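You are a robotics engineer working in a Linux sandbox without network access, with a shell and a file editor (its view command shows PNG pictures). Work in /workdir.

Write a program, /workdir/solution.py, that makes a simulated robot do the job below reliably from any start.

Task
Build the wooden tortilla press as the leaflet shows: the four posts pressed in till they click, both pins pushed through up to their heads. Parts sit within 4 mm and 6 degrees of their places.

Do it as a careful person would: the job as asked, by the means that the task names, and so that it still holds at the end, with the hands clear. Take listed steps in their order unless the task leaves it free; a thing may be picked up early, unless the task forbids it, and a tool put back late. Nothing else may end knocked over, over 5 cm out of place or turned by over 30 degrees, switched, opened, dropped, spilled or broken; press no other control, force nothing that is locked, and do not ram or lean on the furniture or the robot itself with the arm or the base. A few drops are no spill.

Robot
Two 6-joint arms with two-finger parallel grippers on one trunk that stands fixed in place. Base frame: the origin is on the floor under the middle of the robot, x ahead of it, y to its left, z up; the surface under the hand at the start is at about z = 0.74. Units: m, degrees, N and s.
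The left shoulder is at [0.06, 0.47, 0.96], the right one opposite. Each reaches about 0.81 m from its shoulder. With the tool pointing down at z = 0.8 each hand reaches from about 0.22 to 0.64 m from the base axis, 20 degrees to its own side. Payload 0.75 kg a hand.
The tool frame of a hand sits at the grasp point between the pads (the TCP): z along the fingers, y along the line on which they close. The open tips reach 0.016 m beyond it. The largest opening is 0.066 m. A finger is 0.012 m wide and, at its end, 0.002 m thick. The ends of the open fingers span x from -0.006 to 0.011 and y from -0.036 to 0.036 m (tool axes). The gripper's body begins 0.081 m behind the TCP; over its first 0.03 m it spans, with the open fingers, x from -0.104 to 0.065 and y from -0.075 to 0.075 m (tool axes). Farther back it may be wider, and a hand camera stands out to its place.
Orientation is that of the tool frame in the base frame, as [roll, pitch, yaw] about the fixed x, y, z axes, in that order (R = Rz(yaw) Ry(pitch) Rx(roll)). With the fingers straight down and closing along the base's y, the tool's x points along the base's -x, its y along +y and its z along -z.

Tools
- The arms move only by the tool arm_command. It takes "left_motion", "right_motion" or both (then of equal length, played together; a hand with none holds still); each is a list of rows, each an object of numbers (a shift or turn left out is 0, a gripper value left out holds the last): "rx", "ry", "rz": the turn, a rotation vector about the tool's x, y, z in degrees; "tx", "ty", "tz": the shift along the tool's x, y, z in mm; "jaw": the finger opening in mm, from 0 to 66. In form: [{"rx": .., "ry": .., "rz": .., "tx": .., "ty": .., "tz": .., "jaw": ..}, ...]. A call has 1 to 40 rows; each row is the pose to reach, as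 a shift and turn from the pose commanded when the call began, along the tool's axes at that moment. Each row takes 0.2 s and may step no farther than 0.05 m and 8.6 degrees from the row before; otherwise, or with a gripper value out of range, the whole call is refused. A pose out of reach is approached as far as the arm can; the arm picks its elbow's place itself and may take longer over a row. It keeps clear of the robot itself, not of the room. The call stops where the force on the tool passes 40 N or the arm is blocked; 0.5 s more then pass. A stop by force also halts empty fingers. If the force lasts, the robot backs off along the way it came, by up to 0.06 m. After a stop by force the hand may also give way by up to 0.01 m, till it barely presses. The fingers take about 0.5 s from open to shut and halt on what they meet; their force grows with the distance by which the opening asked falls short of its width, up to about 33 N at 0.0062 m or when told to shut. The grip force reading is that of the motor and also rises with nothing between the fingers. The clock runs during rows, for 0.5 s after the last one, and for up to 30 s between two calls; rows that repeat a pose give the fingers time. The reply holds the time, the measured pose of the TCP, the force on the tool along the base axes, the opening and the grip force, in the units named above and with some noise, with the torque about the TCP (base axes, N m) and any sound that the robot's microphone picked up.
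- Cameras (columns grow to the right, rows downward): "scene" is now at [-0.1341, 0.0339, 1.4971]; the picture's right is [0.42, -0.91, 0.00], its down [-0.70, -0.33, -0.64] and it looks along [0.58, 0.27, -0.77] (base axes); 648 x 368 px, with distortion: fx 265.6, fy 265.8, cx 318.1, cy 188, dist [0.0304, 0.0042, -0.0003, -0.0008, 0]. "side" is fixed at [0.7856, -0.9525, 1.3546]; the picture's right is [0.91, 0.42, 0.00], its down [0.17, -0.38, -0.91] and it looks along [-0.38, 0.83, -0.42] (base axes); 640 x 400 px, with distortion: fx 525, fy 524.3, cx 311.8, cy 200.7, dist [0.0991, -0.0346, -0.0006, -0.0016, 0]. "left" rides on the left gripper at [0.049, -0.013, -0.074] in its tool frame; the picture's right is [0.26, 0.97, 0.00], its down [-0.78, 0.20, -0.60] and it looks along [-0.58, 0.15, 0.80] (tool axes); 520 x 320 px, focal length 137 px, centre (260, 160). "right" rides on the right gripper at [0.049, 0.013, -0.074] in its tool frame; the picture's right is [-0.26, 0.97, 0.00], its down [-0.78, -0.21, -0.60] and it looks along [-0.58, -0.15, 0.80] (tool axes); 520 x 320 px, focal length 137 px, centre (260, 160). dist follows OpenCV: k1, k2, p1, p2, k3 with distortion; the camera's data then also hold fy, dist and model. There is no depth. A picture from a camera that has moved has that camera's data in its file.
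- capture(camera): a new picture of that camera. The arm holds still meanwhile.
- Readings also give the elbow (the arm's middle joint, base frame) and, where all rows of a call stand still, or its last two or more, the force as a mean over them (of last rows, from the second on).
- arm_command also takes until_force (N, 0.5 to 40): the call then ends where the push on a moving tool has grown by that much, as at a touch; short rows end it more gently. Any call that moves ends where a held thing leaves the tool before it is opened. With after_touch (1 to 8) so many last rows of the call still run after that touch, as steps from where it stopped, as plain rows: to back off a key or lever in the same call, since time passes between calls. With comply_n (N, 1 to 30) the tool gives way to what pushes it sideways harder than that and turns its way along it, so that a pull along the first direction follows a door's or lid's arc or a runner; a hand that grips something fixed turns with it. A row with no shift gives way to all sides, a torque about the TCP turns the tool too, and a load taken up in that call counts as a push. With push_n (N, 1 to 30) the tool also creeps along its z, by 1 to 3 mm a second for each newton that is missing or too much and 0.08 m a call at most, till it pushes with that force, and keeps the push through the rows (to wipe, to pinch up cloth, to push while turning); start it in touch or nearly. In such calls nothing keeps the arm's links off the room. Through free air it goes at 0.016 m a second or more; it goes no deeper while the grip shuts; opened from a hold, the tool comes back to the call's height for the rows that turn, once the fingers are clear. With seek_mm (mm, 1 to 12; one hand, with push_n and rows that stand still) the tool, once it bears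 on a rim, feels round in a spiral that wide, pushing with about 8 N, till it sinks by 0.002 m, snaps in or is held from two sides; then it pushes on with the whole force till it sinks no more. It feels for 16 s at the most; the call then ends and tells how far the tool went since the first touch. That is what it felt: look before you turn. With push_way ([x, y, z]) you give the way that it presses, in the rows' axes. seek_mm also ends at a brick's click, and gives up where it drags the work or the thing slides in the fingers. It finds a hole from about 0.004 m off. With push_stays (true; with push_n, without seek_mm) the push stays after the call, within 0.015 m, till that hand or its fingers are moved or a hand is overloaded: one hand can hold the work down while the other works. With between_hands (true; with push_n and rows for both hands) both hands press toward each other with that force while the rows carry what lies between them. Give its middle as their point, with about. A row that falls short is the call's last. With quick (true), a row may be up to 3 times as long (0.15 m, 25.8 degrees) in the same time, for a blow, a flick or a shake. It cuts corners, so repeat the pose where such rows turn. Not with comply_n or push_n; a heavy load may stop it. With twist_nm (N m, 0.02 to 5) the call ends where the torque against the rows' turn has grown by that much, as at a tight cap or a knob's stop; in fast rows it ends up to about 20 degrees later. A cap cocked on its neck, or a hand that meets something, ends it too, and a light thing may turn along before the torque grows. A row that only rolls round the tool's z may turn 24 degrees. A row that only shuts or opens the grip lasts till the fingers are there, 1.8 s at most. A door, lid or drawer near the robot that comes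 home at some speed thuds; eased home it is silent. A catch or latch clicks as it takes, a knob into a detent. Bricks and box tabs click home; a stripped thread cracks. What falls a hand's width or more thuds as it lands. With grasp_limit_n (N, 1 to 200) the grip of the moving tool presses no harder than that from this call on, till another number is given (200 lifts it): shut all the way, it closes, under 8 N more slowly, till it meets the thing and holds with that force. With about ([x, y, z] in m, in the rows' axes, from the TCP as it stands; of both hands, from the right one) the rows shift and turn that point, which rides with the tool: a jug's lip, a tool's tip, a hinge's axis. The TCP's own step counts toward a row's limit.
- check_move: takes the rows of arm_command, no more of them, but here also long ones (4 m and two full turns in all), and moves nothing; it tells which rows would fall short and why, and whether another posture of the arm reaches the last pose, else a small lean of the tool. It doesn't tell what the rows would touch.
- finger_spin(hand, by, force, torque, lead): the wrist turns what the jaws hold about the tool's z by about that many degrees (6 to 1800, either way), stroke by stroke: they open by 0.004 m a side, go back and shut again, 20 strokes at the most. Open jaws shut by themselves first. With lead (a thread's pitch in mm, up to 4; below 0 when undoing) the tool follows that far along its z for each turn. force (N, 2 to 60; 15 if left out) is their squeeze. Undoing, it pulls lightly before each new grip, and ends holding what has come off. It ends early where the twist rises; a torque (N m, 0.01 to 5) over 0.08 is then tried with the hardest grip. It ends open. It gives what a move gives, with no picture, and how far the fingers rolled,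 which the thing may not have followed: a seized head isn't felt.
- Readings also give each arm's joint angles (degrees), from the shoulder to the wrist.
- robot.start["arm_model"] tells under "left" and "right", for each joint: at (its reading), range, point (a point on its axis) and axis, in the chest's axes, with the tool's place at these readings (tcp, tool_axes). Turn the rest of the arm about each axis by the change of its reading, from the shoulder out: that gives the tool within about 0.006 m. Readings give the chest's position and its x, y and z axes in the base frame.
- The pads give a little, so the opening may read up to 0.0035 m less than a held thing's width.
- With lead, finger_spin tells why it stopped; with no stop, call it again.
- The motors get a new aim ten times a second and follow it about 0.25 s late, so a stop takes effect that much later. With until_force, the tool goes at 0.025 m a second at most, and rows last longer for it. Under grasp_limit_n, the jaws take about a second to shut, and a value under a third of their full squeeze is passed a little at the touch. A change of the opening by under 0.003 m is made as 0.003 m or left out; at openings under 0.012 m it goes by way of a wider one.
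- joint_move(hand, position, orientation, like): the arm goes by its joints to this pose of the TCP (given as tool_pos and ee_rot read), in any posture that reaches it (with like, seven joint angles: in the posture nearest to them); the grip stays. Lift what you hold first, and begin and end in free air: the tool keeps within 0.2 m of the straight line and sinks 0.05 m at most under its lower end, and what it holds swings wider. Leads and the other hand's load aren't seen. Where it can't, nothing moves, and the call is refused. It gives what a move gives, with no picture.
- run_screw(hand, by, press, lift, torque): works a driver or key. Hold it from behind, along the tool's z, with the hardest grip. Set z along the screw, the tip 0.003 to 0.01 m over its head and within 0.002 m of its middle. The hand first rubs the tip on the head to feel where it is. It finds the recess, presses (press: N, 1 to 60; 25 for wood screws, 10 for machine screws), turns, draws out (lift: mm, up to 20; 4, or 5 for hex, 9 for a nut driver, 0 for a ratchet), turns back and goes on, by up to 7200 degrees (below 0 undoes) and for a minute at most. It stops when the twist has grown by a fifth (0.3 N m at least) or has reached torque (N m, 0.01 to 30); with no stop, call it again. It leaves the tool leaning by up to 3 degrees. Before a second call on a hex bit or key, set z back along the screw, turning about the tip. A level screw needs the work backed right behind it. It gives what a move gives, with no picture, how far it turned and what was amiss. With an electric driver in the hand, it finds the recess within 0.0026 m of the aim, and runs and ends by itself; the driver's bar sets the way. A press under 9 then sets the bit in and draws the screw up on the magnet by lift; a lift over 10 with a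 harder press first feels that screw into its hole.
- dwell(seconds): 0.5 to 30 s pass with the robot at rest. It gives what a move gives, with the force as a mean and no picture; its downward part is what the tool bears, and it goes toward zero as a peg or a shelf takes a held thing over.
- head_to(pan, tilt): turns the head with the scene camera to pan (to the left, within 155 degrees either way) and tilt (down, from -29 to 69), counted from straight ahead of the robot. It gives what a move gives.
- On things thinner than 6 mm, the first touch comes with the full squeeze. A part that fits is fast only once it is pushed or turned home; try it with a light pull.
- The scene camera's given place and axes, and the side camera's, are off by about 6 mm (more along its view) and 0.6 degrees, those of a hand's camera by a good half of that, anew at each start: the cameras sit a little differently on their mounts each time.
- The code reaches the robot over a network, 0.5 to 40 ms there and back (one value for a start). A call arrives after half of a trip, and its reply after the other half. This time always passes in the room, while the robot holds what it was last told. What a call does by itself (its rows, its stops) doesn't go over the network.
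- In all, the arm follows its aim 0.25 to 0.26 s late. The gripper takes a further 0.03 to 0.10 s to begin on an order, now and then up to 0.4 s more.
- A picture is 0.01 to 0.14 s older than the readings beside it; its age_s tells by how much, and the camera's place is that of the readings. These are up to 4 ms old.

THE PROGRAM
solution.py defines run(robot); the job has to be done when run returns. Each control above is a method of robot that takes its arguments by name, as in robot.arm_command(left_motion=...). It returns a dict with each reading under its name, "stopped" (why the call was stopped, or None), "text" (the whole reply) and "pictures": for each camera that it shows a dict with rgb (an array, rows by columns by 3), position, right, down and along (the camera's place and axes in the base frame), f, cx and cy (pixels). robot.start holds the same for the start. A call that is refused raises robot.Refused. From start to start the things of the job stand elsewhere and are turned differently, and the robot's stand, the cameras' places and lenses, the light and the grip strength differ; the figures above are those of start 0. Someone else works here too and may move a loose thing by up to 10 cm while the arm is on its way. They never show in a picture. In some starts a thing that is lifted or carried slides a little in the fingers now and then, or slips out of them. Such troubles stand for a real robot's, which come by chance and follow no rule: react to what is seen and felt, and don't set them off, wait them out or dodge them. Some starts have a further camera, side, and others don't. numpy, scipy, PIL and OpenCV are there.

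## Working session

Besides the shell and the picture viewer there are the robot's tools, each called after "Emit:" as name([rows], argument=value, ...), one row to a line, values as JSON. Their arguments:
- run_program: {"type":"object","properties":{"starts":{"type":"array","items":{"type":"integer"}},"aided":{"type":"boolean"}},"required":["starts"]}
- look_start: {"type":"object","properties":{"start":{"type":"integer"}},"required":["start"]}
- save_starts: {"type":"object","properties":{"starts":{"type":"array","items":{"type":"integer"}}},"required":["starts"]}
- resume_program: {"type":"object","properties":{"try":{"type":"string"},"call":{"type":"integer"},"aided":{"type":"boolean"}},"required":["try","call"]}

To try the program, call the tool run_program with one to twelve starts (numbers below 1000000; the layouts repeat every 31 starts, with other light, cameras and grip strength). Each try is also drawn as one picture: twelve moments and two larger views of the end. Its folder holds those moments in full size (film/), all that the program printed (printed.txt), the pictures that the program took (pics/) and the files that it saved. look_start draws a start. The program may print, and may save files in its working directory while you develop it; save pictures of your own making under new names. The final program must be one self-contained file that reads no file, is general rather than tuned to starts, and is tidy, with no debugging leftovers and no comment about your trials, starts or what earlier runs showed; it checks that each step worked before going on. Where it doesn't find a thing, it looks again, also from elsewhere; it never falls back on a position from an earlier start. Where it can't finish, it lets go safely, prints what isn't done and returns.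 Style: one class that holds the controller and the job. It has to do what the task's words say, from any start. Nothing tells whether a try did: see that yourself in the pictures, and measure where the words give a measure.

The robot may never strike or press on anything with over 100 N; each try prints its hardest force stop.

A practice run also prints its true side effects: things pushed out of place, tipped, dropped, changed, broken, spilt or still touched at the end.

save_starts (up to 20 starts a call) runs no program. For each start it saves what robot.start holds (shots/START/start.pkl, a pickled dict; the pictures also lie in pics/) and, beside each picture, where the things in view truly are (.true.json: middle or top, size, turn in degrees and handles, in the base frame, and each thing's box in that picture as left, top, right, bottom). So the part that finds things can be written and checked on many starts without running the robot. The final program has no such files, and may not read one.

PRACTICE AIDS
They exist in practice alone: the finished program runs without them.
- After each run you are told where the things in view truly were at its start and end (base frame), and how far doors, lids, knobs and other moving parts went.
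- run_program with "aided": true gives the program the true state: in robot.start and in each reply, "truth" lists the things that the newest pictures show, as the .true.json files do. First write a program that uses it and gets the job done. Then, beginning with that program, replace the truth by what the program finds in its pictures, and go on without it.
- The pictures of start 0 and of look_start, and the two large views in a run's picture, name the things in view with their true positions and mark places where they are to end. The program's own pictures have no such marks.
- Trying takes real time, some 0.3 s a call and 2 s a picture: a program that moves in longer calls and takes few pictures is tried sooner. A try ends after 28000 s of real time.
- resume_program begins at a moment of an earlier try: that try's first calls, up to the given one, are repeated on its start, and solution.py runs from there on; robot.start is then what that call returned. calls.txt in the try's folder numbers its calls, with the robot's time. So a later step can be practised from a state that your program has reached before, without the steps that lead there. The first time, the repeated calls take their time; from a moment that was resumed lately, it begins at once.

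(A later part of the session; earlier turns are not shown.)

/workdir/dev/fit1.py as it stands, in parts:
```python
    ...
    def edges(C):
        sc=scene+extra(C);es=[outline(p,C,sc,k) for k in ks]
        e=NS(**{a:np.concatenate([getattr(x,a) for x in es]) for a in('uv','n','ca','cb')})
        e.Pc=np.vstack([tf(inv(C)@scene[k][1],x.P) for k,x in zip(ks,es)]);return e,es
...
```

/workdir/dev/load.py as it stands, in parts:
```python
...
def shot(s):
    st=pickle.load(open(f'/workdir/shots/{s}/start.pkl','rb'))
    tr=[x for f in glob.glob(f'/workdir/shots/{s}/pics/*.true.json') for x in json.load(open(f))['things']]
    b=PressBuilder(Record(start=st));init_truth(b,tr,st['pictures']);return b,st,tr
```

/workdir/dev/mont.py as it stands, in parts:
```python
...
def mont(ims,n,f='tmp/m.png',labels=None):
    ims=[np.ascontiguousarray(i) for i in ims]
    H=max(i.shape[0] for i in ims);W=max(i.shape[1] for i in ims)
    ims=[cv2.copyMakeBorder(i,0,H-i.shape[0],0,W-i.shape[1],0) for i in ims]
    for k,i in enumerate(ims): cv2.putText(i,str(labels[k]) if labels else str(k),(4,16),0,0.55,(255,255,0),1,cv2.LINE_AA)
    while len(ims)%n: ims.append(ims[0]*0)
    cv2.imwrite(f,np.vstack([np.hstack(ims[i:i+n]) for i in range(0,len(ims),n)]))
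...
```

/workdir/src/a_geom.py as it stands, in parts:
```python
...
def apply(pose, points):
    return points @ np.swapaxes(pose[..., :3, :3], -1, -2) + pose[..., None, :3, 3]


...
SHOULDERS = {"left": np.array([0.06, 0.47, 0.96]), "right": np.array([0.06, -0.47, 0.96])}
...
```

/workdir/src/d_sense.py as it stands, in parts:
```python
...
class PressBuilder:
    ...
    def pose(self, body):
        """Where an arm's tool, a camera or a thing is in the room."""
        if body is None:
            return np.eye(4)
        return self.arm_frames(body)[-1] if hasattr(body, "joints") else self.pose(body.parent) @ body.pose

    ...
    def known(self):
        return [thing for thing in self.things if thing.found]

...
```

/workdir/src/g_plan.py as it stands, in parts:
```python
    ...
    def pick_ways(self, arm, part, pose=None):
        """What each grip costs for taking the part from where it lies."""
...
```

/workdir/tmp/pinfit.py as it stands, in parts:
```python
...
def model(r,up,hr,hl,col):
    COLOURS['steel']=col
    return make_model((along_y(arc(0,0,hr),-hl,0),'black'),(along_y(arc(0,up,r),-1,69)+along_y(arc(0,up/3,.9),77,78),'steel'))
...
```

```bash
cd /workdir && cat src/h_hands.py src/i_fit.py; cat dev/e3.py dev/log.py dev/truth.py dev/load.py dev/view.py
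```

```text
    # ------------------------------------------------------------ taking and handing over

    def inspect(self, arm, point, distance=0.15, roll=None):
        """Brings the hand's camera to where it sees the point well."""
        tilt, lean, spin = np.array(np.meshgrid((0, 20, 40, 55), np.arange(0, 360, 30), np.arange(0, 360, 30))).reshape(3, -1)
        tools = (shift(point) @ turn(Z, lean) @ turn(Y, tilt) @ turn(Z, spin - lean) @ turn(X, 180)
                 @ shift(0, 0, -distance))
        cost, bends = self.reach(arm, tools[:, None])
        joints = postures(arm.side, tools)[np.arange(len(tools)), bends]
        cost = cost + (tilt / 45) ** 2 + np.nan_to_num(np.abs(joints - arm.joints).max(1)) / 150
        if roll is not None:
            cost = cost + np.nan_to_num((joints[:, 5] - roll) / 40) ** 2
        index = np.argsort(cost)[:min(np.isfinite(cost).sum(), 40)]
        index = index[self.room(tools[index, None], np.full(len(index), 0.066), self.furniture(arm.held)) > 0.009]
        if not len(index):
            return False
        self.travel(arm, tools[index[0]], bends[index[0]])
        return True

    def grip_pose(self, part, hold, back=0.0):
        return self.pose(part) @ hold.grip @ shift(0, 0, -back)

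    def watch(self, arm, *things):
        if not self.look(arm.side, *things):
            raise Setback(" and ".join(thing.kind for thing in things if not thing.seen) + " not where expected")

    def check(self, arm, *things):
        """Like watch, for things that may be hidden."""
        self.look(arm.side, *things)
        if any(thing.absent for thing in things):
            raise Setback(" and ".join(thing.kind for thing in things if thing.absent) + " not where expected")

    def close_on(self, arm, part, hold):
        """Shuts the fingers on the part, which then lies square and midway between them."""
        self.set_jaw(arm, 0)
        if not -5 * MM < arm.opening - hold.width < 2.5 * MM:
            self.set_jaw(arm, hold.width + 0.016)
            raise Setback(f"the grip on the {part.kind} is {arm.opening / MM:.0f} mm wide")
        miss = to_twist(inverse(hold.grip) @ self.relative(arm, part)[0]) * [1, 0, 1, 0, 1, 0]
        arm.held, arm.width = part, hold.width
        self.put(part, arm, inverse(hold.grip @ from_twist(miss)), np.zeros((6, 6)))
        self.loosen(part, self.freedom(part, 1.5, 2.5))

    def let_go(self, arm, parent):
        """Leaves the held part where it is and draws the hand back."""
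        part, arm.held = arm.held, None
        self.relax(arm)
        self.attach(part, parent)
        self.set_jaw(arm, arm.width + 0.01)
        self.glide(arm, self.pose(arm) @ shift(0, 0, -0.04), 0.3)

    def take(self, arm, part, hold):
        self.travel(arm, self.grip_pose(part, hold, 0.05), hold.bend, hold.opening)
        self.watch(arm, part)
        self.settle(arm, self.grip_pose(part, hold, 0.025), 3 * MM)
        self.watch(arm, part)
        blocks = self.furniture()
        gap = self.room(np.array([[self.grip_pose(part, hold, back) for back in (0, 0.02)]]), np.array([hold.opening]), blocks)[0]
        if gap < 0.5 * MM:
            raise Setback(f"no room to grip the {part.kind}")
        tolerance = np.clip(gap / 3, 0.8 * MM, 1.5 * MM)
        self.settle(arm, self.grip_pose(part, hold, 0.02), tolerance)
        self.glide(arm, self.grip_pose(part, hold, 0.003), 0.25)
        self.settle(arm, self.grip_pose(part, hold), 1.5 * MM, tries=2)
        self.close_on(arm, part, hold)

    def pick(self, arm, part, hold):
        self.take(arm, part, hold)
        self.glide(arm, shift(0, 0, 0.04) @ self.pose(arm), 0.3)
        self.watch(arm, part)

    def hand_over(self, giver, part, hold):
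        taker, meeting = self.other(giver), hold.meeting
        self.travel(giver, meeting.pose @ inverse(part.pose), meeting.bends[0])
        self.watch(giver, part)
        self.travel(taker, self.grip_pose(part, hold, 0.06), meeting.bends[1], hold.width + 0.016)
        self.look(taker.side, part)
        self.settle(taker, self.grip_pose(part, hold, 0.03), 2 * MM)
        self.look(taker.side, part)
        self.glide(taker, self.grip_pose(part, hold, 0.003), 0.25)
        self.settle(taker, self.grip_pose(part, hold), 1.2 * MM, tries=3)
        self.close_on(taker, part, hold)
        giver.held = None
        self.set_jaw(giver, giver.width + 0.016)
        self.glide(giver, self.pose(giver) @ shift(0, 0, -0.06), 0.4)
        self.look(giver.side, part)
        self.look(taker.side, part)

    def fetch(self, step, part):
        """Gets the part into a hand that can place it. Gives that arm."""
        for _ in range(5):
            chain_of_holds = self.plan(step, part)
            if chain_of_holds is None:
                raise Setback(f"no way to handle the {part.kind}")
            _, arm, holds = chain_of_holds
            if arm.held is not part:
                self.stand_by(self.other(arm))
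                self.pick(arm, part, holds[0])
            elif len(holds) > 1:
                self.stand_by(self.other(arm))
                self.hand_over(arm, part, holds[1])
            else:
                self.stand_by(self.other(arm))
                return arm
        raise Setback(f"the {part.kind} keeps shifting in the fingers")

    def stand_by(self, arm):
        """Takes an idle hand to its own side."""
        if abs(self.pose(arm)[1, 3]) < 0.3:
            self.travel_to(arm, np.array([-10 if arm.side == "left" else 10, -5, 95, 0, 80, 0.0]))

    # ------------------------------------------------------------ fitting

    def target(self, job, back, aside=np.zeros(3)):
        """The tool's pose at which the held part is so far back from its place, and so far aside."""
        step = job.step
        return (self.pose(self.host(step)) @ shift(aside - step.way * back) @ step.place @ job.like
                @ inverse(job.part.pose))

    def offset(self, step, part):
        """Where the part's lead is from its place, in the host's axes."""
        lead = part.shape.lead[None]
        return (apply(self.relative(part, self.host(step))[0], lead) - apply(step.place, lead))[0]

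    def remaining(self, job):
        return -self.offset(job.step, job.part) @ job.step.way

    def advance(self, job, back, force=0.0, aside=np.zeros(3), straight=True):
        """Moves the held part on its way in touch, with a push on top."""
        push = self.pose(self.host(job.step))[:3, :3] @ job.step.way * force
        path = self.line(job.arm, self.target(job, back, aside))
        return self.follow(job.arm, path if straight else path[-1:], 0.2 if straight else 0.4, push=push)

    def approach(self, arm, step, part):
        """Carries the part before its place. The plate hides the base, so it first stops beside it."""
        likes = part.shape.symmetries
        ways = self.place_ways(arm, step, part, likes @ inverse(part.pose), np.full(len(likes), arm.width))
        job, bend = Record(arm=arm, step=step, part=part, like=likes[ways.cost.argmin()]), ways.bend[ways.cost.argmin()]
        if step.kind == "plate":
            stops = np.array([self.target(job, step.hover, Y * side) for side in (-0.1, 0.1)])
            self.travel(arm, min(stops, key=lambda stop: self.reach(arm, stop[None, None])[0][0]), bend)
            self.watch(arm, self.base, part)
        self.travel(arm, self.target(job, step.short + step.hover), bend)
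        self.check(arm, self.host(step), part)
        return job

    def enter(self, job):
        """Feeds the part's lead past the rim. Where it lands on the rim it is drawn back, and tried a little aside."""
        arm, step, part = job.arm, job.step, job.part
        rim, across = step.short + step.rim, np.cross(step.way, X)
        for u, v in ((0, 0), (0, 0), (0, 0), (0, 1), (0, -1), (1, 0), (-1, 0)):
            lead, aside = apply(part.pose, part.shape.lead[None])[0], (u * X + v * across) * 1.3 * MM
            self.settle(arm, self.target(job, rim + 8 * MM, aside), 2.5 * MM, lead)
            self.check(arm, self.host(step), part)
            self.settle(arm, self.target(job, rim + 4 * MM, aside), 1.1 * MM, lead)
            self.advance(job, rim - 6 * MM, 0, aside)
            if rim - 4 * MM < self.remaining(job) < rim - 1 * MM or step.kind == "pin":
                self.advance(job, rim - 9 * MM, 2, aside)
            if self.remaining(job) < rim - 3.5 * MM:
                self.look(arm.side, self.host(step), part)
                if self.remaining(job) < rim - 3 * MM:
                    return
            self.advance(job, rim + 8 * MM, 0, aside)
        raise Setback(f"the {step.name} does not go in")

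    def drive(self, job, back, forces, click=False):
        """Pushes the part on, harder and harder, till it clicks or is as far as asked."""
        for n, force in enumerate(forces):
            reply = self.advance(job, back, force, straight=n == 0)
            if "snap" in reply["text"] or (not click and self.remaining(job) < back + 1.2 * MM):
                return True
        return False

    def push_pin_home(self, step, pin):
        """Takes the entered pin by its head and pushes it through."""
        shape, tools = pin.shape, self.pose(pin) @ pin.shape.grips
        ahead = self.pose(self.base)[:3, :3] @ -self.offset(step, pin)
        runs = np.stack([tools @ shift(0, 0, -0.05), tools, shift(ahead / 2) @ tools, shift(ahead) @ tools], 1)
        cost = np.where(shape.widths > 0.015, shape.weakness + (angle_between(tools[:, :3, 2], -Z) / 40) ** 2, np.inf)
        options = [(self.rate(arm, runs, cost, shape.widths, self.furniture(pin), slice(0, 4), (6 * MM, 4 * MM)), arm)
                   for arm in self.arms.values()]
        ways, arm = min(options, key=lambda option: option[0].cost.min())
        i = ways.cost.argmin()
        if not np.isfinite(ways.cost[i]):
            raise Setback("no hand gets at the pin's head")
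        self.stand_by(self.other(arm))
        self.take(arm, pin, Record(grip=shape.grips[i], width=shape.widths[i], bend=ways.bend[i], opening=ways.opening[i]))
        roll = inverse(step.place) @ self.relative(pin, self.base)[0]
        job = Record(arm=arm, step=step, part=pin, like=turn(Y, np.degrees(np.arctan2(roll[0, 2], roll[0, 0]))))
        self.drive(job, -1 * MM, (0, 2, 4, 7, 10, 14))
        self.look(arm.side, self.base, pin)
        self.let_go(arm, self.base)
        return arm

    def fit_part(self, step, part):
        arm = self.fetch(step, part)
        job = self.approach(arm, step, part)
        if step.kind == "plate":
            self.settle(arm, self.target(job, 0.06), 2 * MM)
        self.enter(job)
        if step.kind.endswith("post"):
            clicked = self.drive(job, 0, (3, 9, 14, 19, 24, 29), click=True)
        elif step.kind == "pin":
            self.drive(job, step.short, (0, 2, 4, 7, 10))
        else:
            self.drive(job, 0, (3, 6, 12, 18))
        self.look(arm.side, self.host(step), part)
        self.let_go(arm, self.host(step))
        self.loosen(part, spread(1, 2))
        if step.kind.endswith("post") and clicked:
            self.put(part, self.base, step.place, spread(0.2, 0.2))
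        self.look(arm.side, self.host(step), part)
        if step.kind == "pin":
            arm = self.push_pin_home(step, part)
            self.look(arm.side, self.base, part)
        part.done = True

trace(PressBuilder,'pick','hand_over','approach','stand_by','enter','drive','push_pin_home','let_go','fit_part')
def _adv(s,job,back,force=0.0,aside=np.zeros(3),straight=True):
    r=PressBuilder.advance(s,job,back,force,aside,straight);a=job.arm
    s.say('  adv to %.0f F%.0f: off'%(back*1e3,force),s.offset(job.step,job.part)*1e3,'rot',np.degrees(to_twist(inverse(job.step.place@job.like)@s.relative(job.part,s.host(job.step))[0])[3:]),'F',s.pose(s.base)[:3,:3].T@a.force,'w %.1f'%(a.opening*1e3));return r
Dev.advance=_adv
_sight=Dev.sight
def _s(s,picture,thing,in_focus,guess=None):
    if thing.kind=='pin' and thing.parent is picture['camera'].parent:
        thing.seen=True;T={NAMES.get(t['name'],''):t for t in sorted(s.robot.truth,key=lambda t:-norm(np.array(t['centre'])-s.pose(thing)[:3,3]))}
        if 'base' in T and 'pin' in T:
            B=truth_poses(T['base'])[1][0];s.say('   true pin',apply(inverse(B),np.array([T['pin']['centre']]))*1e3,T['pin']['yaw']-T['base']['yaw'],T['pin']['tilt'],T['pin']['foot_top_z'],'est',apply(s.relative(thing,s.base)[0],np.array([[0,.031,0]]))*1e3,'base',T['base']['centre'],T['base']['yaw'])
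        return None
    return _sight(s,picture,thing,in_focus,guess)
Dev.sight=_s
def boot(b):
    st=b.robot.start
    init_truth(b,st['truth'],st['pictures'])
    for side,arm in b.arms.items():
        b.calibrate_mount(dict(st['pictures'][side],camera=b.cameras[side]),arm)
        b.swing(arm,np.array([-10 if side=='left' else 10,-5,85,0,90,0.]))
    b.look('scene')
    for side,arm in b.arms.items():
        s=1 if side=='left' else -1
        for p,roll in(((.38,.25*s+.1*(s<0),.75),0),((.5,.1*s,.75),60*s),((.45,.45*s+.25*(s<0),.75),-60*s)):
            b.inspect(arm,np.array(p),.18,roll);b.look(side)
        b.say('cal',arm.errors[:12],arm.errors[18:]*1e3)
        b.stand_by(arm)
def retruth(b,part):
    for a in b.arms.values():
        if a.held and a.opening<a.width-.005: a.held.parent=None;a.held=None;b.say('LOST')
        try: b.glide(a,shift(0,0,.05)@b.pose(a))
        except Setback: pass
    if part.parent is not None: return
    for a in b.arms.values():
        if not a.held: b.park(a)
    pic=b.photograph('scene');b.study(pic);c=lambda t:apply(b.pose(t),t.shape.model.middle[None])[0]
    ts=[t for t in b.robot.truth if NAMES.get(t['name'])==part.kind and all(norm(c(o)-t['centre'])>.01 for o in b.things if o is not part)]
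    if ts:
        def sc(P):
            b.put(part,None,P,spread(2,2));r=fit(pic,b.pose(pic['camera']),b.scene(part),0,b.doubt(part,pic['camera']),4);return r.share*min(r.count,30) if r else 0
        Ps=truth_poses(ts[0])[1];Ps=[p for p in Ps if abs(apply(p,part.shape.model.corners)[:,2].min()-ts[0]['foot_top_z'][0])<.004] or Ps
        part.flip=getattr(part,'flip',-1)+1
        b.put(part,None,sorted(Ps,key=lambda P:-sc(P))[part.flip%len(Ps)],spread(2,2))
def report(b):
    b.look('scene')
    B=[t for t in b.robot.truth if t['name']=='press base']
    if not B: return
    B=truth_poses(B[0])[1][0]
    b.say('TRUE base',B[:2,3]*1e3,np.degrees(np.arctan2(B[1,0],B[0,0])).round(),[(NAMES[t['name']],(apply(inverse(B),np.array([t['centre']]))[0]*1e3).round().tolist(),t['tilt']) for t in b.robot.truth if t['name'] in NAMES and norm(np.array(t['centre'])-B[:3,3])<.16 and t['foot_top_z'][1]>.775])
def run(robot):
    b=resumed(robot)
    try:
        if not b: b=Dev(robot);boot(b)
        for step in STEPS[sum(t.done for t in b.things):]:
            for attempt in range(1):
                pl,part=min([(b.plan(step,p),p) for p in b.things if p.kind==step.kind and not p.done],key=lambda x:(x[1].parent is None,x[0][0] if x[0] else 99))
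                try: b.fit_part(step,part);break
                except Setback as e: b.say('SETBACK',e);retruth(b,part)
            else: break
            b.say('DONE',step.name,b.offset(step,part)*1e3);report(b);b.dump()
    except Exception: b.say(traceback.format_exc())
    b.dump()

import pickle,time,traceback,copy
np.set_printoptions(suppress=True,precision=1,linewidth=220)
class Logged:
    def __init__(s,robot):
        s.r=robot;s.start=robot.start;s.Refused=robot.Refused;s.n=0;s.t=robot.start.get('time',0);s.f=open('log.txt','w');s.calls=[];s.truth=[];s.last=robot.start
    def say(s,*a): print('%3d %5.0f'%(s.n,s.t),*a,file=s.f,flush=True)
    def __getattr__(s,name):
        def call(**kw):
            r=getattr(s.r,name)(**kw);s.n+=1;s.t=r.get('time',s.t)
            s.truth=r.get('truth') or s.truth
            if name!='capture': s.last=r
            s.calls.append((s.n,name,kw,{k:v for k,v in r.items() if k!='pictures'}))
            snd=[l for l in r['text'].split('\n') if any(w in l.lower() for w in('sound','heard','click','thud','note','seek','felt'))]
            if r.get('stopped') or snd: s.say('   !!',name,r.get('stopped'),snd)
            return r
        return call
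def trace(cls,*names):
    for n in names:
        def wrap(f,n=n):
            def g(self,*a,**k):
                self.robot.say(n,*[getattr(x,'side',None) or getattr(x,'name',None) or getattr(x,'kind',None) or '' for x in a])
                try: return f(self,*a,**k)
                except Setback as e: self.robot.say('   SETBACK in',n,':',e);raise
            return g
        setattr(cls,n,wrap(getattr(cls,n)))
def state(b):
    return dict(cov=b.covariance.astype(np.float32),arms={k:dict(errors=a.errors.copy(),joints=a.joints.copy(),basis=a.basis.copy(),opening=a.opening,aim=a.aim,lag=a.lag.copy(),play=a.play.copy(),way=a.way.copy(),width=getattr(a,'width',0),held=[i for i,t in enumerate(b.things) if t is a.held]) for k,a in b.arms.items()},
      cams={k:(c.pose.copy(),c.states,c.parent.pose.copy() if k not in b.arms else None) for k,c in b.cameras.items()},
      things=[dict({k:copy.copy(v) for k,v in vars(t).items() if k not in('shape','parent','alts')},parent=getattr(t.parent,'side',None) or getattr(t.parent,'kind',None)) for t in b.things])
def restore(b,S):
    b.covariance=S['cov'].astype(float);b.things=[Record(**t,shape=SHAPES[t['kind']]) for t in copy.deepcopy(S['things'])]
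    b.base=([t for t in b.things if t.kind=='base']+[None])[0]
    for t in b.things: t.parent=b.arms.get(t.parent) or (b.base if t.parent=='base' else None)
    for k,a in S['arms'].items():
        vars(b.arms[k]).update(copy.deepcopy(a));b.arms[k].held=b.things[a['held'][0]] if a['held'] else None
    for k,(p,st,pp) in S['cams'].items():
        b.cameras[k].pose=p.copy();b.cameras[k].states=st
        if pp is not None: b.cameras[k].parent.pose=pp
    b.bodies=list(b.cameras.values())+b.things
class Dev(PressBuilder):
    def __init__(s,robot):
        s.snaps={};PressBuilder.__init__(s,Logged(robot));s.say=s.robot.say;s.res=[]
    def study(s,picture,focus=()):
        s.snaps[s.robot.n]=(state(s),[i for i,t in enumerate(s.things) if any(t is f for f in focus)],[k for k,c in s.cameras.items() if c is picture['camera']][0])
        s.res=[];r=PressBuilder.study(s,picture,focus);s.say('  look',s.snaps[s.robot.n][2],' '.join(s.res));return r
    def sight(s,picture,thing,in_focus,guess=None):
        r=PressBuilder.sight(s,picture,thing,in_focus,guess)
        if in_focus or (r and r.count>40 and not thing.seen): s.res.append('%s%s:%s'%('*' if in_focus else '',thing.kind.replace(' ','_'),'%.2f/%d'%(r.share,r.count)+('(%.1fmm %.1fd)'%(norm(r.twist[:3])*1e3,np.degrees(norm(r.twist[3:]))) if in_focus else '') if r else 'none'))
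        return r
    def settle(s,arm,tool,tolerance=1.0*MM,point=TIP,tries=4):
        n=s.robot.n;r=PressBuilder.settle(s,arm,tool,tolerance,point,tries);m=inverse(tool)@s.pose(arm)
        s.say('  settle',s.robot.n-n,'calls miss',(apply(m,point[None])-point)[0]*1e3,np.degrees(to_twist(m)[3:]));return r
    def close_on(s,arm,part,hold):
        s.say('  close: miss',to_twist(inverse(hold.grip)@s.relative(arm,part)[0])*[1e3,1e3,1e3,57,57,57],'grip at',hold.grip[:3,3]*1e3,'z',hold.grip[:3,2].round(1),'w',hold.width)
        PressBuilder.close_on(s,arm,part,hold);s.say('  closed',arm.opening*1e3,s.robot.last[arm.side+'_grip_force'])
    def off(s,arm,part,goal,tag=''):
        m=inverse(goal)@s.pose(part);L=part.shape.lead[None]
        s.say('  ',tag,'lead off',goal[:3,:3].T@s.pose(s.base)[:3,:3]@np.zeros(3)+(apply(m,L)-L)[0]*1e3,'rot',np.degrees(to_twist(m)[3:]),'F',arm.force,'aim-read',arm.aim-arm.joints-arm.lag,'w %.1f'%(arm.opening*1e3))
    def dump(s):
        pickle.dump(dict(calls=s.robot.calls,snaps=s.snaps,end=state(s)),open('log.pkl','wb'))
def resumed(robot):
    """a Dev at the capture call named in tmp/resume.txt, or None"""
    if 'arm_model' in robot.start and robot.start.get('time',1)==0: return None
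    run,n=open('/workdir/tmp/resume.txt').read().split();n=int(n);L=pickle.load(open(f'/workdir/runs/{run}/log.pkl','rb'));S,foc,cam=L['snaps'][n]
    st=pickle.load(open('/workdir/shots/%d/start.pkl'%(int(run.split('start')[1].split('_')[0])%31),'rb'));st['pictures']={k:0 for k in S['cams']}
    real=robot.start;b=Dev(Record(start=st,Refused=robot.Refused));b.robot.r=robot;restore(b,S);b.robot.n=n
    b.robot.calls=[c for c in L['calls'] if c[0]<=n];b.robot.last=[c[3] for c in b.robot.calls if c[1]!='capture'][-1];b.robot.truth=real.get('truth',[])
    for a in b.arms.values(): a.force=np.zeros(3)
    b.say('resumed',run,n,list(real));return b

NAMES={'press base':'base','top plate':'plate','pressure block':'block','press lever':'lever','steel pin':'pin','short post':'short post','tall post':'tall post','slotted board':'board','pin rest':'rest','leaflet':'leaflet'}
def truth_poses(t):
    k=NAMES[t['name']];m=SHAPES[k].model;out=[]
    tl=t['tilt'] if k!='pin' else 0
    for ax,sg in (((X,1),(X,-1),(Y,1),(Y,-1)) if tl>3 else ((X,0),)):
        R=turn(Z,t['yaw'])@turn(ax,sg*tl)
        mid=m.middle if k!='leaflet' else np.array([0,0,.133])
        out.append(shift(np.array(t['centre'])-R[:3,:3]@mid)@R)
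    return k,out
def level_cov(pose,mid,mm,deg):
    A=adjoint(inverse(pose)@shift(apply(pose,mid[None])[0]));return A@spread(mm,deg)@A.T
def init_truth(b,truth,pics):
    uniq={}
    for t in truth: uniq[(t['name'],tuple(t['centre']))]=t
    for t in uniq.values():
        if t['name'] not in NAMES: continue
        k,P=truth_poses(t)
        if k!='block' or t['tilt']==90: P=[p for p in P if abs(apply(p,SHAPES[k].model.corners)[:,2].min()-t['foot_top_z'][0])<.004] or P
        th=b.add_body(None,P[0],level_cov(P[0],SHAPES[k].model.middle,(2,2,.4),(.3,.3,1.5) if k in('base','board','plate','leaflet') else (1.5,1.5,2)),kind=k,shape=SHAPES[k],found=True,missed=0,seen=False,absent=False,alts=P,done=False)
        b.things.append(th)
        if k=='base': b.base=th
    for n,p in pics.items():
        if n in b.arms: continue
        p=dict(p,camera=b.cameras[n]);p['camera'].parent.pose=stated_pose(p)
        for th in b.things:
            if len(th.alts)>1:
                sc=[]
                for a in th.alts:
                    th.pose=a;r=fit(p,b.pose(p['camera']),b.scene(th),0,b.doubt(th,p['camera']));sc.append(r.share*min(r.count,30) if r else 0)
                th.sc=getattr(th,'sc',0)+np.array(sc);th.pose=th.alts[int(np.argmax(th.sc))]
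                b.put(th,None,th.pose,level_cov(th.pose,th.shape.model.middle,(2,2,.4),(1.5,1.5,2)))
import glob,pickle,json,time
exec(''.join(open(f).read() for f in sorted(glob.glob('/workdir/src/*.py')))+open('/workdir/dev/truth.py').read())
np.set_printoptions(suppress=True,precision=2,linewidth=200)
def shot(s):
    st=pickle.load(open(f'/workdir/shots/{s}/start.pkl','rb'))
    tr=[x for f in glob.glob(f'/workdir/shots/{s}/pics/*.true.json') for x in json.load(open(f))['things']]
    b=PressBuilder(Record(start=st));init_truth(b,tr,st['pictures']);return b,st,tr
import sys,os
from dev.load import *
from PIL import Image
exec(open('/workdir/dev/log.py').read().split('class Logged')[0]+'def state'+open('/workdir/dev/log.py').read().split('def state')[1].split('class Dev')[0])
from dev.mont import mont
_c={}
def runlog(run):
    if run not in _c: _c[run]=pickle.load(open(f'/workdir/runs/{run}/log.pkl','rb'))
    return _c[run]
def loadpic(run,n,cam):
    caps=[c[0] for c in runlog(run)['calls'] if c[1]=='capture' and c[2]['camera']==cam];fs=sorted(glob.glob(f'/workdir/runs/{run}/pics/*_{cam}.png'),key=lambda f:int(os.path.basename(f).split('_')[0]))
    f=fs[len(fs)-len(caps):][caps.index(n)][:-4] if n else fs[0][:-4];j=json.load(open(f+'.json'));p=dict(j);p['rgb']=np.array(Image.open(f+'.png').convert('RGB'));return p
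def at(run,n):
    L=runlog(run);S,foc,cam=L['snaps'][n];s=int(run.split('start')[1])%31
    st=pickle.load(open(f'/workdir/shots/{s}/start.pkl','rb'));st['pictures']={k:0 for k in S['cams']}
    b=PressBuilder(Record(start=st));restore(b,S);p=loadpic(run,n,cam);p['camera']=b.cameras[cam];return b,p,[b.things[i] for i in foc]
def overlay(b,p,things=None,f=3,crop=None,pad=25):
    im=cv2.resize(p['rgb'][...,::-1],None,fx=f,fy=f,interpolation=cv2.INTER_CUBIC);px=[]
    for t in things or b.known():
        e=outline(p,b.pose(p['camera']),b.scene(t),0)
        if len(e.pixels)<2: continue
        d,s=match(p,e,1.5);px+=list(e.pixels)
        for u,dd,ss in zip(e.pixels,d,s):
            col=(255,0,0) if ss<.035 else (0,255,0) if abs(dd)<.8 else (255,0,255)
            cv2.circle(im,tuple(np.round(((u+.5)*f-.5)*8).astype(int)),8,col,-1,cv2.LINE_AA,3)
    if crop:
        m=(np.min(px,0)+np.max(px,0))/2 if px else np.array([260,100]);x0=int(np.clip(m[0]-crop[0]/2,0,im.shape[1]/f-crop[0])*f);y0=int(np.clip(m[1]-crop[1]/2,0,im.shape[0]/f-crop[1])*f)
        im=im[y0:y0+crop[1]*f,x0:x0+crop[0]*f]
    return im
if __name__=='__main__':
    # run:n[:kind] ...
    ims=[];f=int(os.environ.get('F',3));W=os.environ.get('W','170,130');crop=tuple(map(int,W.split(','))) if W!='0' else None
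    for a in sys.argv[1:]:
        run,n,*k=a.split(':');b,p,foc=at(run,int(n));b.study(p,foc)
        th=[t for t in b.known() if t.kind.replace(' ','_') in k] if k and k!=['all'] else None if k else foc
        if k and len(k)==2 and k[1].isdigit(): th=[th[int(k[1])]]
        ims.append(overlay(b,p,th,f,crop))
    mont(ims,int(os.environ.get('N',3)),labels=sys.argv[1:])
```

View /workdir/start0/pics/000_scene.png

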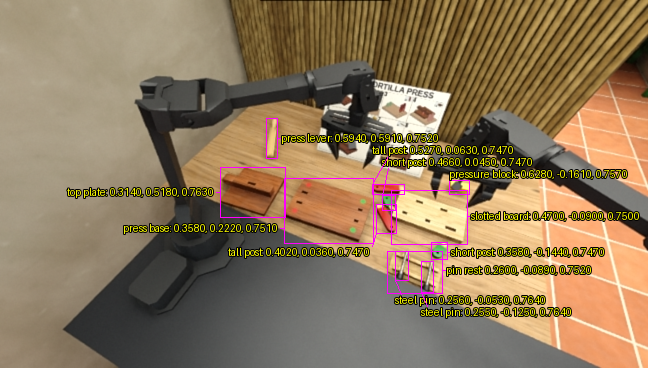

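```bash
cd /workdir && ls runs runs/014_start8 | head -60; ls runs/014_start8/pics | head -20; cat dev/mont.py dev/planstat.py py; cat shots/20/pics/*scene*.true.json | head -c 3000
```

```text
runs:
003_start5
004_start3
005_start24
006_start3
007_start3
008_start1
008_start11
008_start3
009_start0
009_start1
009_start3
010_start28
010_start3
010_start7
011_start28
011_start3
011_start7
012_start13
012_start23
012_start28
012_start29
012_start7
012_start8
013_start29
014_start1
014_start14
014_start28
014_start29
014_start7
014_start8
015_start8

runs/014_start8:
calls.txt
film
film.png
log.pkl
log.txt
pics
printed.txt
solution.py
000_left.json
000_left.png
000_right.json
000_right.png
000_scene.json
000_scene.png
000_side.json
000_side.png
003_scene.json
003_scene.png
005_left.json
005_left.png
008_left.json
008_left.png
011_left.json
011_left.png
013_right.json
013_right.png
016_right.json
016_right.png
import cv2,numpy as np
def mont(ims,n,f='tmp/m.png',labels=None):
    ims=[np.ascontiguousarray(i) for i in ims]
    H=max(i.shape[0] for i in ims);W=max(i.shape[1] for i in ims)
    ims=[cv2.copyMakeBorder(i,0,H-i.shape[0],0,W-i.shape[1],0) for i in ims]
    for k,i in enumerate(ims): cv2.putText(i,str(labels[k]) if labels else str(k),(4,16),0,0.55,(255,255,0),1,cv2.LINE_AA)
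    while len(ims)%n: ims.append(ims[0]*0)
    cv2.imwrite(f,np.vstack([np.hstack(ims[i:i+n]) for i in range(0,len(ims),n)]))
def scatter(x,y,c=None,w=330,h=300,xl=None,yl=None,grid=(1,.25)):
    x,y=np.array(x),np.array(y);xl=xl or (x.min()-.1,x.max()+.1);yl=yl or (np.percentile(y,1)-.1,np.percentile(y,99)+.1);im=np.zeros((h,w,3),np.uint8)
    X=lambda v:int((v-xl[0])/(xl[1]-xl[0])*w);Y=lambda v:int(h-(v-yl[0])/(yl[1]-yl[0])*h)
    for g in range(-60,61):
        col=(130,)*3 if g==0 else (55,)*3;cv2.line(im,(X(g*grid[0]),0),(X(g*grid[0]),h),col);cv2.line(im,(0,Y(g*grid[1])),(w,Y(g*grid[1])),col)
    c=np.zeros(len(x)) if c is None else np.array(c,float);c=(c-c.min())/(np.ptp(c)+1e-9);cm=cv2.applyColorMap((40+c*200).astype(np.uint8)[:,None],cv2.COLORMAP_JET)[:,0]
    for a,b,k in zip(x,y,cm): cv2.circle(im,(X(a),Y(b)),2,k.tolist(),-1)
    return im
import sys
from dev.load import *
for s in map(int,sys.argv[1:]):
    b,st,tr=shot(s);o=f'{s:2d}';t0=time.time()
    for step in STEPS:
        ps=[(b.plan(step,p),p) for p in b.things if p.kind==step.kind and not p.done]
        good=[x for x in ps if x[0]]
        if good:
            pl,p=min(good,key=lambda x:x[0][0]);o+=' %s%d:%4.1f'%(pl[1].side[0],len(pl[2]),pl[0])
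        else:
            p=ps[0][1];np_=not any(np.isfinite(b.pick_ways(a,p).cost).any() for a in b.arms.values());nl=not any(np.isfinite(b.place_costs(a,step,p)).any() for a in b.arms.values())
            o+=' %7s'%(('PICK' if np_ else '')+('PLC' if nl else '') or 'HAND')
        p.done=True;b.put(p,b.base,step.place,spread(.1,.1))
    print(o,'%.0fs'%(time.time()-t0),flush=True)
#!/bin/bash
OMP_NUM_THREADS=1 OPENBLAS_NUM_THREADS=1 PYTHONPATH=$PYTHONPATH:/workdir exec python3 "$@"
{"time_s": 0.0, "things": [{"name": "press base", "centre": [0.471, 0.28, 0.751], "size": [0.26, 0.17, 0.022], "yaw": 9.0, "tilt": 0, "foot_top_z": [0.74, 0.762], "box": [294, 142, 366, 215]}, {"name": "top plate", "centre": [0.382, 0.558, 0.763], "size": [0.202, 0.17, 0.046], "yaw": -83.0, "tilt": 0, "foot_top_z": [0.74, 0.786], "box": [212, 144, 283, 195]}, {"name": "pressure block", "centre": [0.44, -0.108, 0.76], "size": [0.06, 0.03, 0.034], "yaw": -7.0, "tilt": 14, "foot_top_z": [0.736, 0.784], "box": [443, 214, 464, 238]}, {"name": "press lever", "centre": [0.546, 0.666, 0.752], "size": [0.246, 0.03, 0.024], "yaw": 100.0, "tilt": 0, "foot_top_z": [0.74, 0.764], "box": [214, 118, 277, 136]}, {"name": "steel pin", "centre": [0.33, -0.019, 0.764], "size": [0.019, 0.094, 0.019], "yaw": -106.0, "tilt": 14, "foot_top_z": [0.752, 0.775], "box": [399, 232, 421, 259]}, {"name": "steel pin", "centre": [0.311, -0.088, 0.764], "size": [0.019, 0.094, 0.019], "yaw": -106.0, "tilt": 14, "foot_top_z": [0.752, 0.775], "box": [424, 248, 446, 277]}, {"name": "short post", "centre": [0.532, 0.114, 0.747], "size": [0.03, 0.015, 0.062], "yaw": 177.0, "tilt": 90, "foot_top_z": [0.74, 0.755], "box": [377, 173, 396, 186]}, {"name": "short post", "centre": [0.368, 0.095, 0.747], "size": [0.03, 0.015, 0.062], "yaw":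 -101.0, "tilt": 90, "foot_top_z": [0.74, 0.755], "box": [367, 213, 382, 231]}, {"name": "tall post", "centre": [0.331, 0.133, 0.747], "size": [0.03, 0.015, 0.111], "yaw": 79.0, "tilt": 90, "foot_top_z": [0.74, 0.755], "box": [345, 211, 371, 242]}, {"name": "tall post", "centre": [0.6, 0.117, 0.747], "size": [0.03, 0.015, 0.111], "yaw": 132.0, "tilt": 90, "foot_top_z": [0.74, 0.755], "box": [382, 153, 402, 179]}, {"name": "pin rest", "centre": [0.325, -0.055, 0.752], "size": [0.14, 0.07, 0.025], "yaw": -106.0, "tilt": 0, "foot_top_z": [0.74, 0.765], "box": [394, 231, 453, 281]}, {"name": "slotted board", "centre": [0.52, -0.04, 0.75], "size": [0.22, 0.12, 0.02], "yaw": -90.0, "tilt": 0, "foot_top_z": [0.74, 0.76], "box": [392, 173, 475, 230]}, {"name": "leaflet", "centre": [0.784, 0.261, 0.873], "size": [0.42, 0.193, 0.265], "yaw": -88.0, "tilt": 0, "foot_top_z": [0.74, 1.005], "box": [309, 36, 452, 156]}]}
```

```bash
cd /workdir && (./py dev/planstat.py $(seq 0 2 30) > tmp/ps0.txt & ./py dev/planstat.py $(seq 1 2 29) > tmp/ps1.txt; wait); sort -n tmp/ps0.txt tmp/ps1.txt
```

```text
 0 r2: 3.9 l2:10.6 r2: 6.0 l3: 8.2 l1: 5.8 l1: 2.5    PICK l1: 1.8 l1: 3.1 8s
 1 r2: 3.9 l3:10.6 r2: 5.7 r2: 7.1 l1: 6.6 l1: 4.0 r2: 5.5 l1: 2.4 r1: 2.8 8s
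 2 l3:10.5    PICK r2: 4.3    PICK l1: 5.9 l1: 2.6 l1: 1.0 l1: 1.7 l1: 2.8 6s
 3 l2:11.6    HAND r2: 4.3 r2: 5.1 l1: 5.9 l1: 2.8 r1: 2.0 l1: 1.7 r1: 2.8 7s
 4 r2: 4.2    PICK r2: 4.7 r2: 8.6 l1: 5.8 r1: 4.1    PICK l1: 1.7 r1: 2.6 5s
 5 r2: 3.9 r2: 3.9 l2:10.4    PICK l1: 5.9 l1: 2.8 r2: 6.1 l1: 1.7 l1: 3.0 5s
 6 l2: 8.0    PICK r2: 4.3    PICK l1: 5.8 l1: 3.2    PICK l1: 1.7 l1: 4.9 4s
 7 r2: 3.9 r2: 4.7 r2: 4.7 r2: 7.1 l1: 5.8 l1: 2.7 r2: 7.8 l1: 1.9 l1: 3.7 9s
 8 r2: 3.9 l1:11.2 r2: 4.6 l2: 4.8 l1: 5.8 l1: 2.8 l1: 4.2 l1: 1.7 r1: 2.9 5s
 9 r2: 3.9    PICK l3: 9.1 l3:10.8 l1: 5.8 l1: 2.6 r2: 5.3 l1: 1.8 l1: 2.8 6s
10 r2: 3.9    PICK r2: 4.4 r2: 4.4 l1: 5.8 r2: 5.0 l1: 2.4 l1: 1.7 r2: 5.5 5s
11 r2: 4.0    HAND r2: 4.3    PICK l1: 5.8 l1: 3.0 r2: 5.5 l1: 1.7 r1: 2.8 7s
12 r3:14.6    PICK r2: 4.3 l2: 4.3 l1: 5.9 r1: 4.0 r1: 1.7 l1: 1.7 r1: 2.9 8s
13 r2: 3.9 r2: 6.9 r2: 4.3 l3: 8.5 l1: 5.8 l1: 2.6 l1: 3.2 l1: 1.8 l1: 2.6 8s
14 r2: 5.8 l3: 9.3 r2: 4.3 l2: 4.9 l1: 5.8 r1: 4.0 r1: 1.8 l1: 1.7 r1: 2.9 9s
15 l3:10.5    PICK r2: 4.3 r2: 4.3 l1: 5.8 l1: 2.5 r2: 5.6 l1: 1.7 r1: 2.9 6s
16 l3: 9.4    PICK r2: 4.6 r2: 5.0 l1: 5.8 l1: 3.3 r1: 1.9 l1: 1.8 r1: 2.7 7s
17    PICK    PICK r2: 3.8 r2: 4.3 l1: 5.8 l1: 3.2    PICK l1: 2.5 r2: 5.0 4s
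18    HAND    PICK r2: 4.3 r2: 4.3 l1: 5.8 l1: 2.7 r2: 5.8 l1: 1.8 l1: 3.0 5s
19 r2: 3.9 l3:10.6 r2: 4.7 l3: 8.5 l1: 5.8 l1: 2.5    PICK l1: 2.1 l1: 2.7 10s
20 l3: 7.7    PICK l1:11.2    PICK l1: 5.8 l1: 2.6 l1: 2.7 l1: 1.7 l1: 3.0 5s
21 l3:10.5    PICK    PICK    PICK l1: 5.8 l1: 2.6 r2: 5.2 l1: 1.7 l1: 3.1 6s
22 r2: 5.5 l2: 7.5 r2: 4.3    PICK l1: 5.8 l1: 5.5    HAND l1: 2.5 l1: 3.6 5s
23 r2: 3.9 l3:10.2 r2: 5.1 r2: 6.7 l1: 5.8 l1: 3.2 r2: 5.3 l1: 1.7 r1: 2.8 8s
24 l3:10.6    PICK r2: 4.3 l3: 7.5 l1: 5.8 l1: 2.5 r2: 6.5 l1: 1.7 l1: 2.5 9s
25 r2: 5.2    PICK r2: 4.3    PICK l1: 5.8 r1: 4.1 r1: 4.0 l1: 1.7 l1: 4.1 4s
26 r2: 3.9    PICK r2: 4.4 r2: 5.5 l1: 5.8 l1: 2.6 r2: 6.2 l1: 1.7 l1: 3.0 5s
27 r2: 3.9 l3:10.6 r2: 7.6    PICK l1: 5.8 l1: 2.5 l1: 1.0 l1: 1.7 l1: 2.6 7s
28 r2: 3.9 r2: 6.9 r2: 4.3 r2: 5.2 l1: 5.8 r1: 2.5 r1: 1.3 l1: 1.7 r2: 5.0 6s
29 r2: 3.9 r2: 6.2 r2: 4.3 l3: 8.5 l1: 5.8 l1: 2.8 l1: 1.2 l1: 1.8 l1: 2.9 8s
30 r2: 3.9    PICK r2: 4.3 l2: 8.3 l1: 5.8 l1: 2.8 l1: 2.4 l1: 1.7 r1: 3.3 5s
```

```bash
cd /workdir
cat > dev/top.py <<'E'
from dev.load import *
from dev.mont import mont
def topview(b,mark=(),S=400):
    im=np.full((int(.62*S),int(1.25*S),3),(115,165,205),np.uint8)
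    P=lambda p:np.c_[(.78-p[:,1])*S,(.78-p[:,0])*S]
    for t in sorted(b.known(),key=lambda t:b.pose(t)[2,3]+t.shape.model.middle[2]*0):
        m=t.shape.model
        for i in range(len(m.colours)):
            q=P(apply(b.pose(t),m.edges[m.owner==i,:3]));h=cv2.convexHull((q*8).astype(np.int32))
            cv2.fillConvexPoly(im,h,m.colours[i][::-1].tolist(),cv2.LINE_AA,3)
        if any(t is x for x in mark): cv2.circle(im,tuple(P(apply(b.pose(t),m.middle[None]))[0].astype(int)),26,(255,0,0),1)
    for s in SHOULDERS.values():
        for r in (.6,.7): cv2.circle(im,tuple(P(s[None])[0].astype(int)),int(r*S),(90,90,90),1)
    return im
if __name__=='__main__':
    import sys
    ims=[];L=list(map(int,sys.argv[1:]))
    for s in L:
        b,st,tr=shot(s)
        bad=[p for p in b.things if p.kind in('short post','tall post','block') and not any(np.isfinite(b.pick_ways(a,p).cost).any() for a in b.arms.values())]
        ims.append(topview(b,bad)[:,110:])
    mont(ims,4,labels=L)
E
./py dev/top.py 0 2 3 4 5 6 9 10 11 12 15 16 17 18 19 20 21 22 24 25 26 27 30
```

```text
(no output)
```

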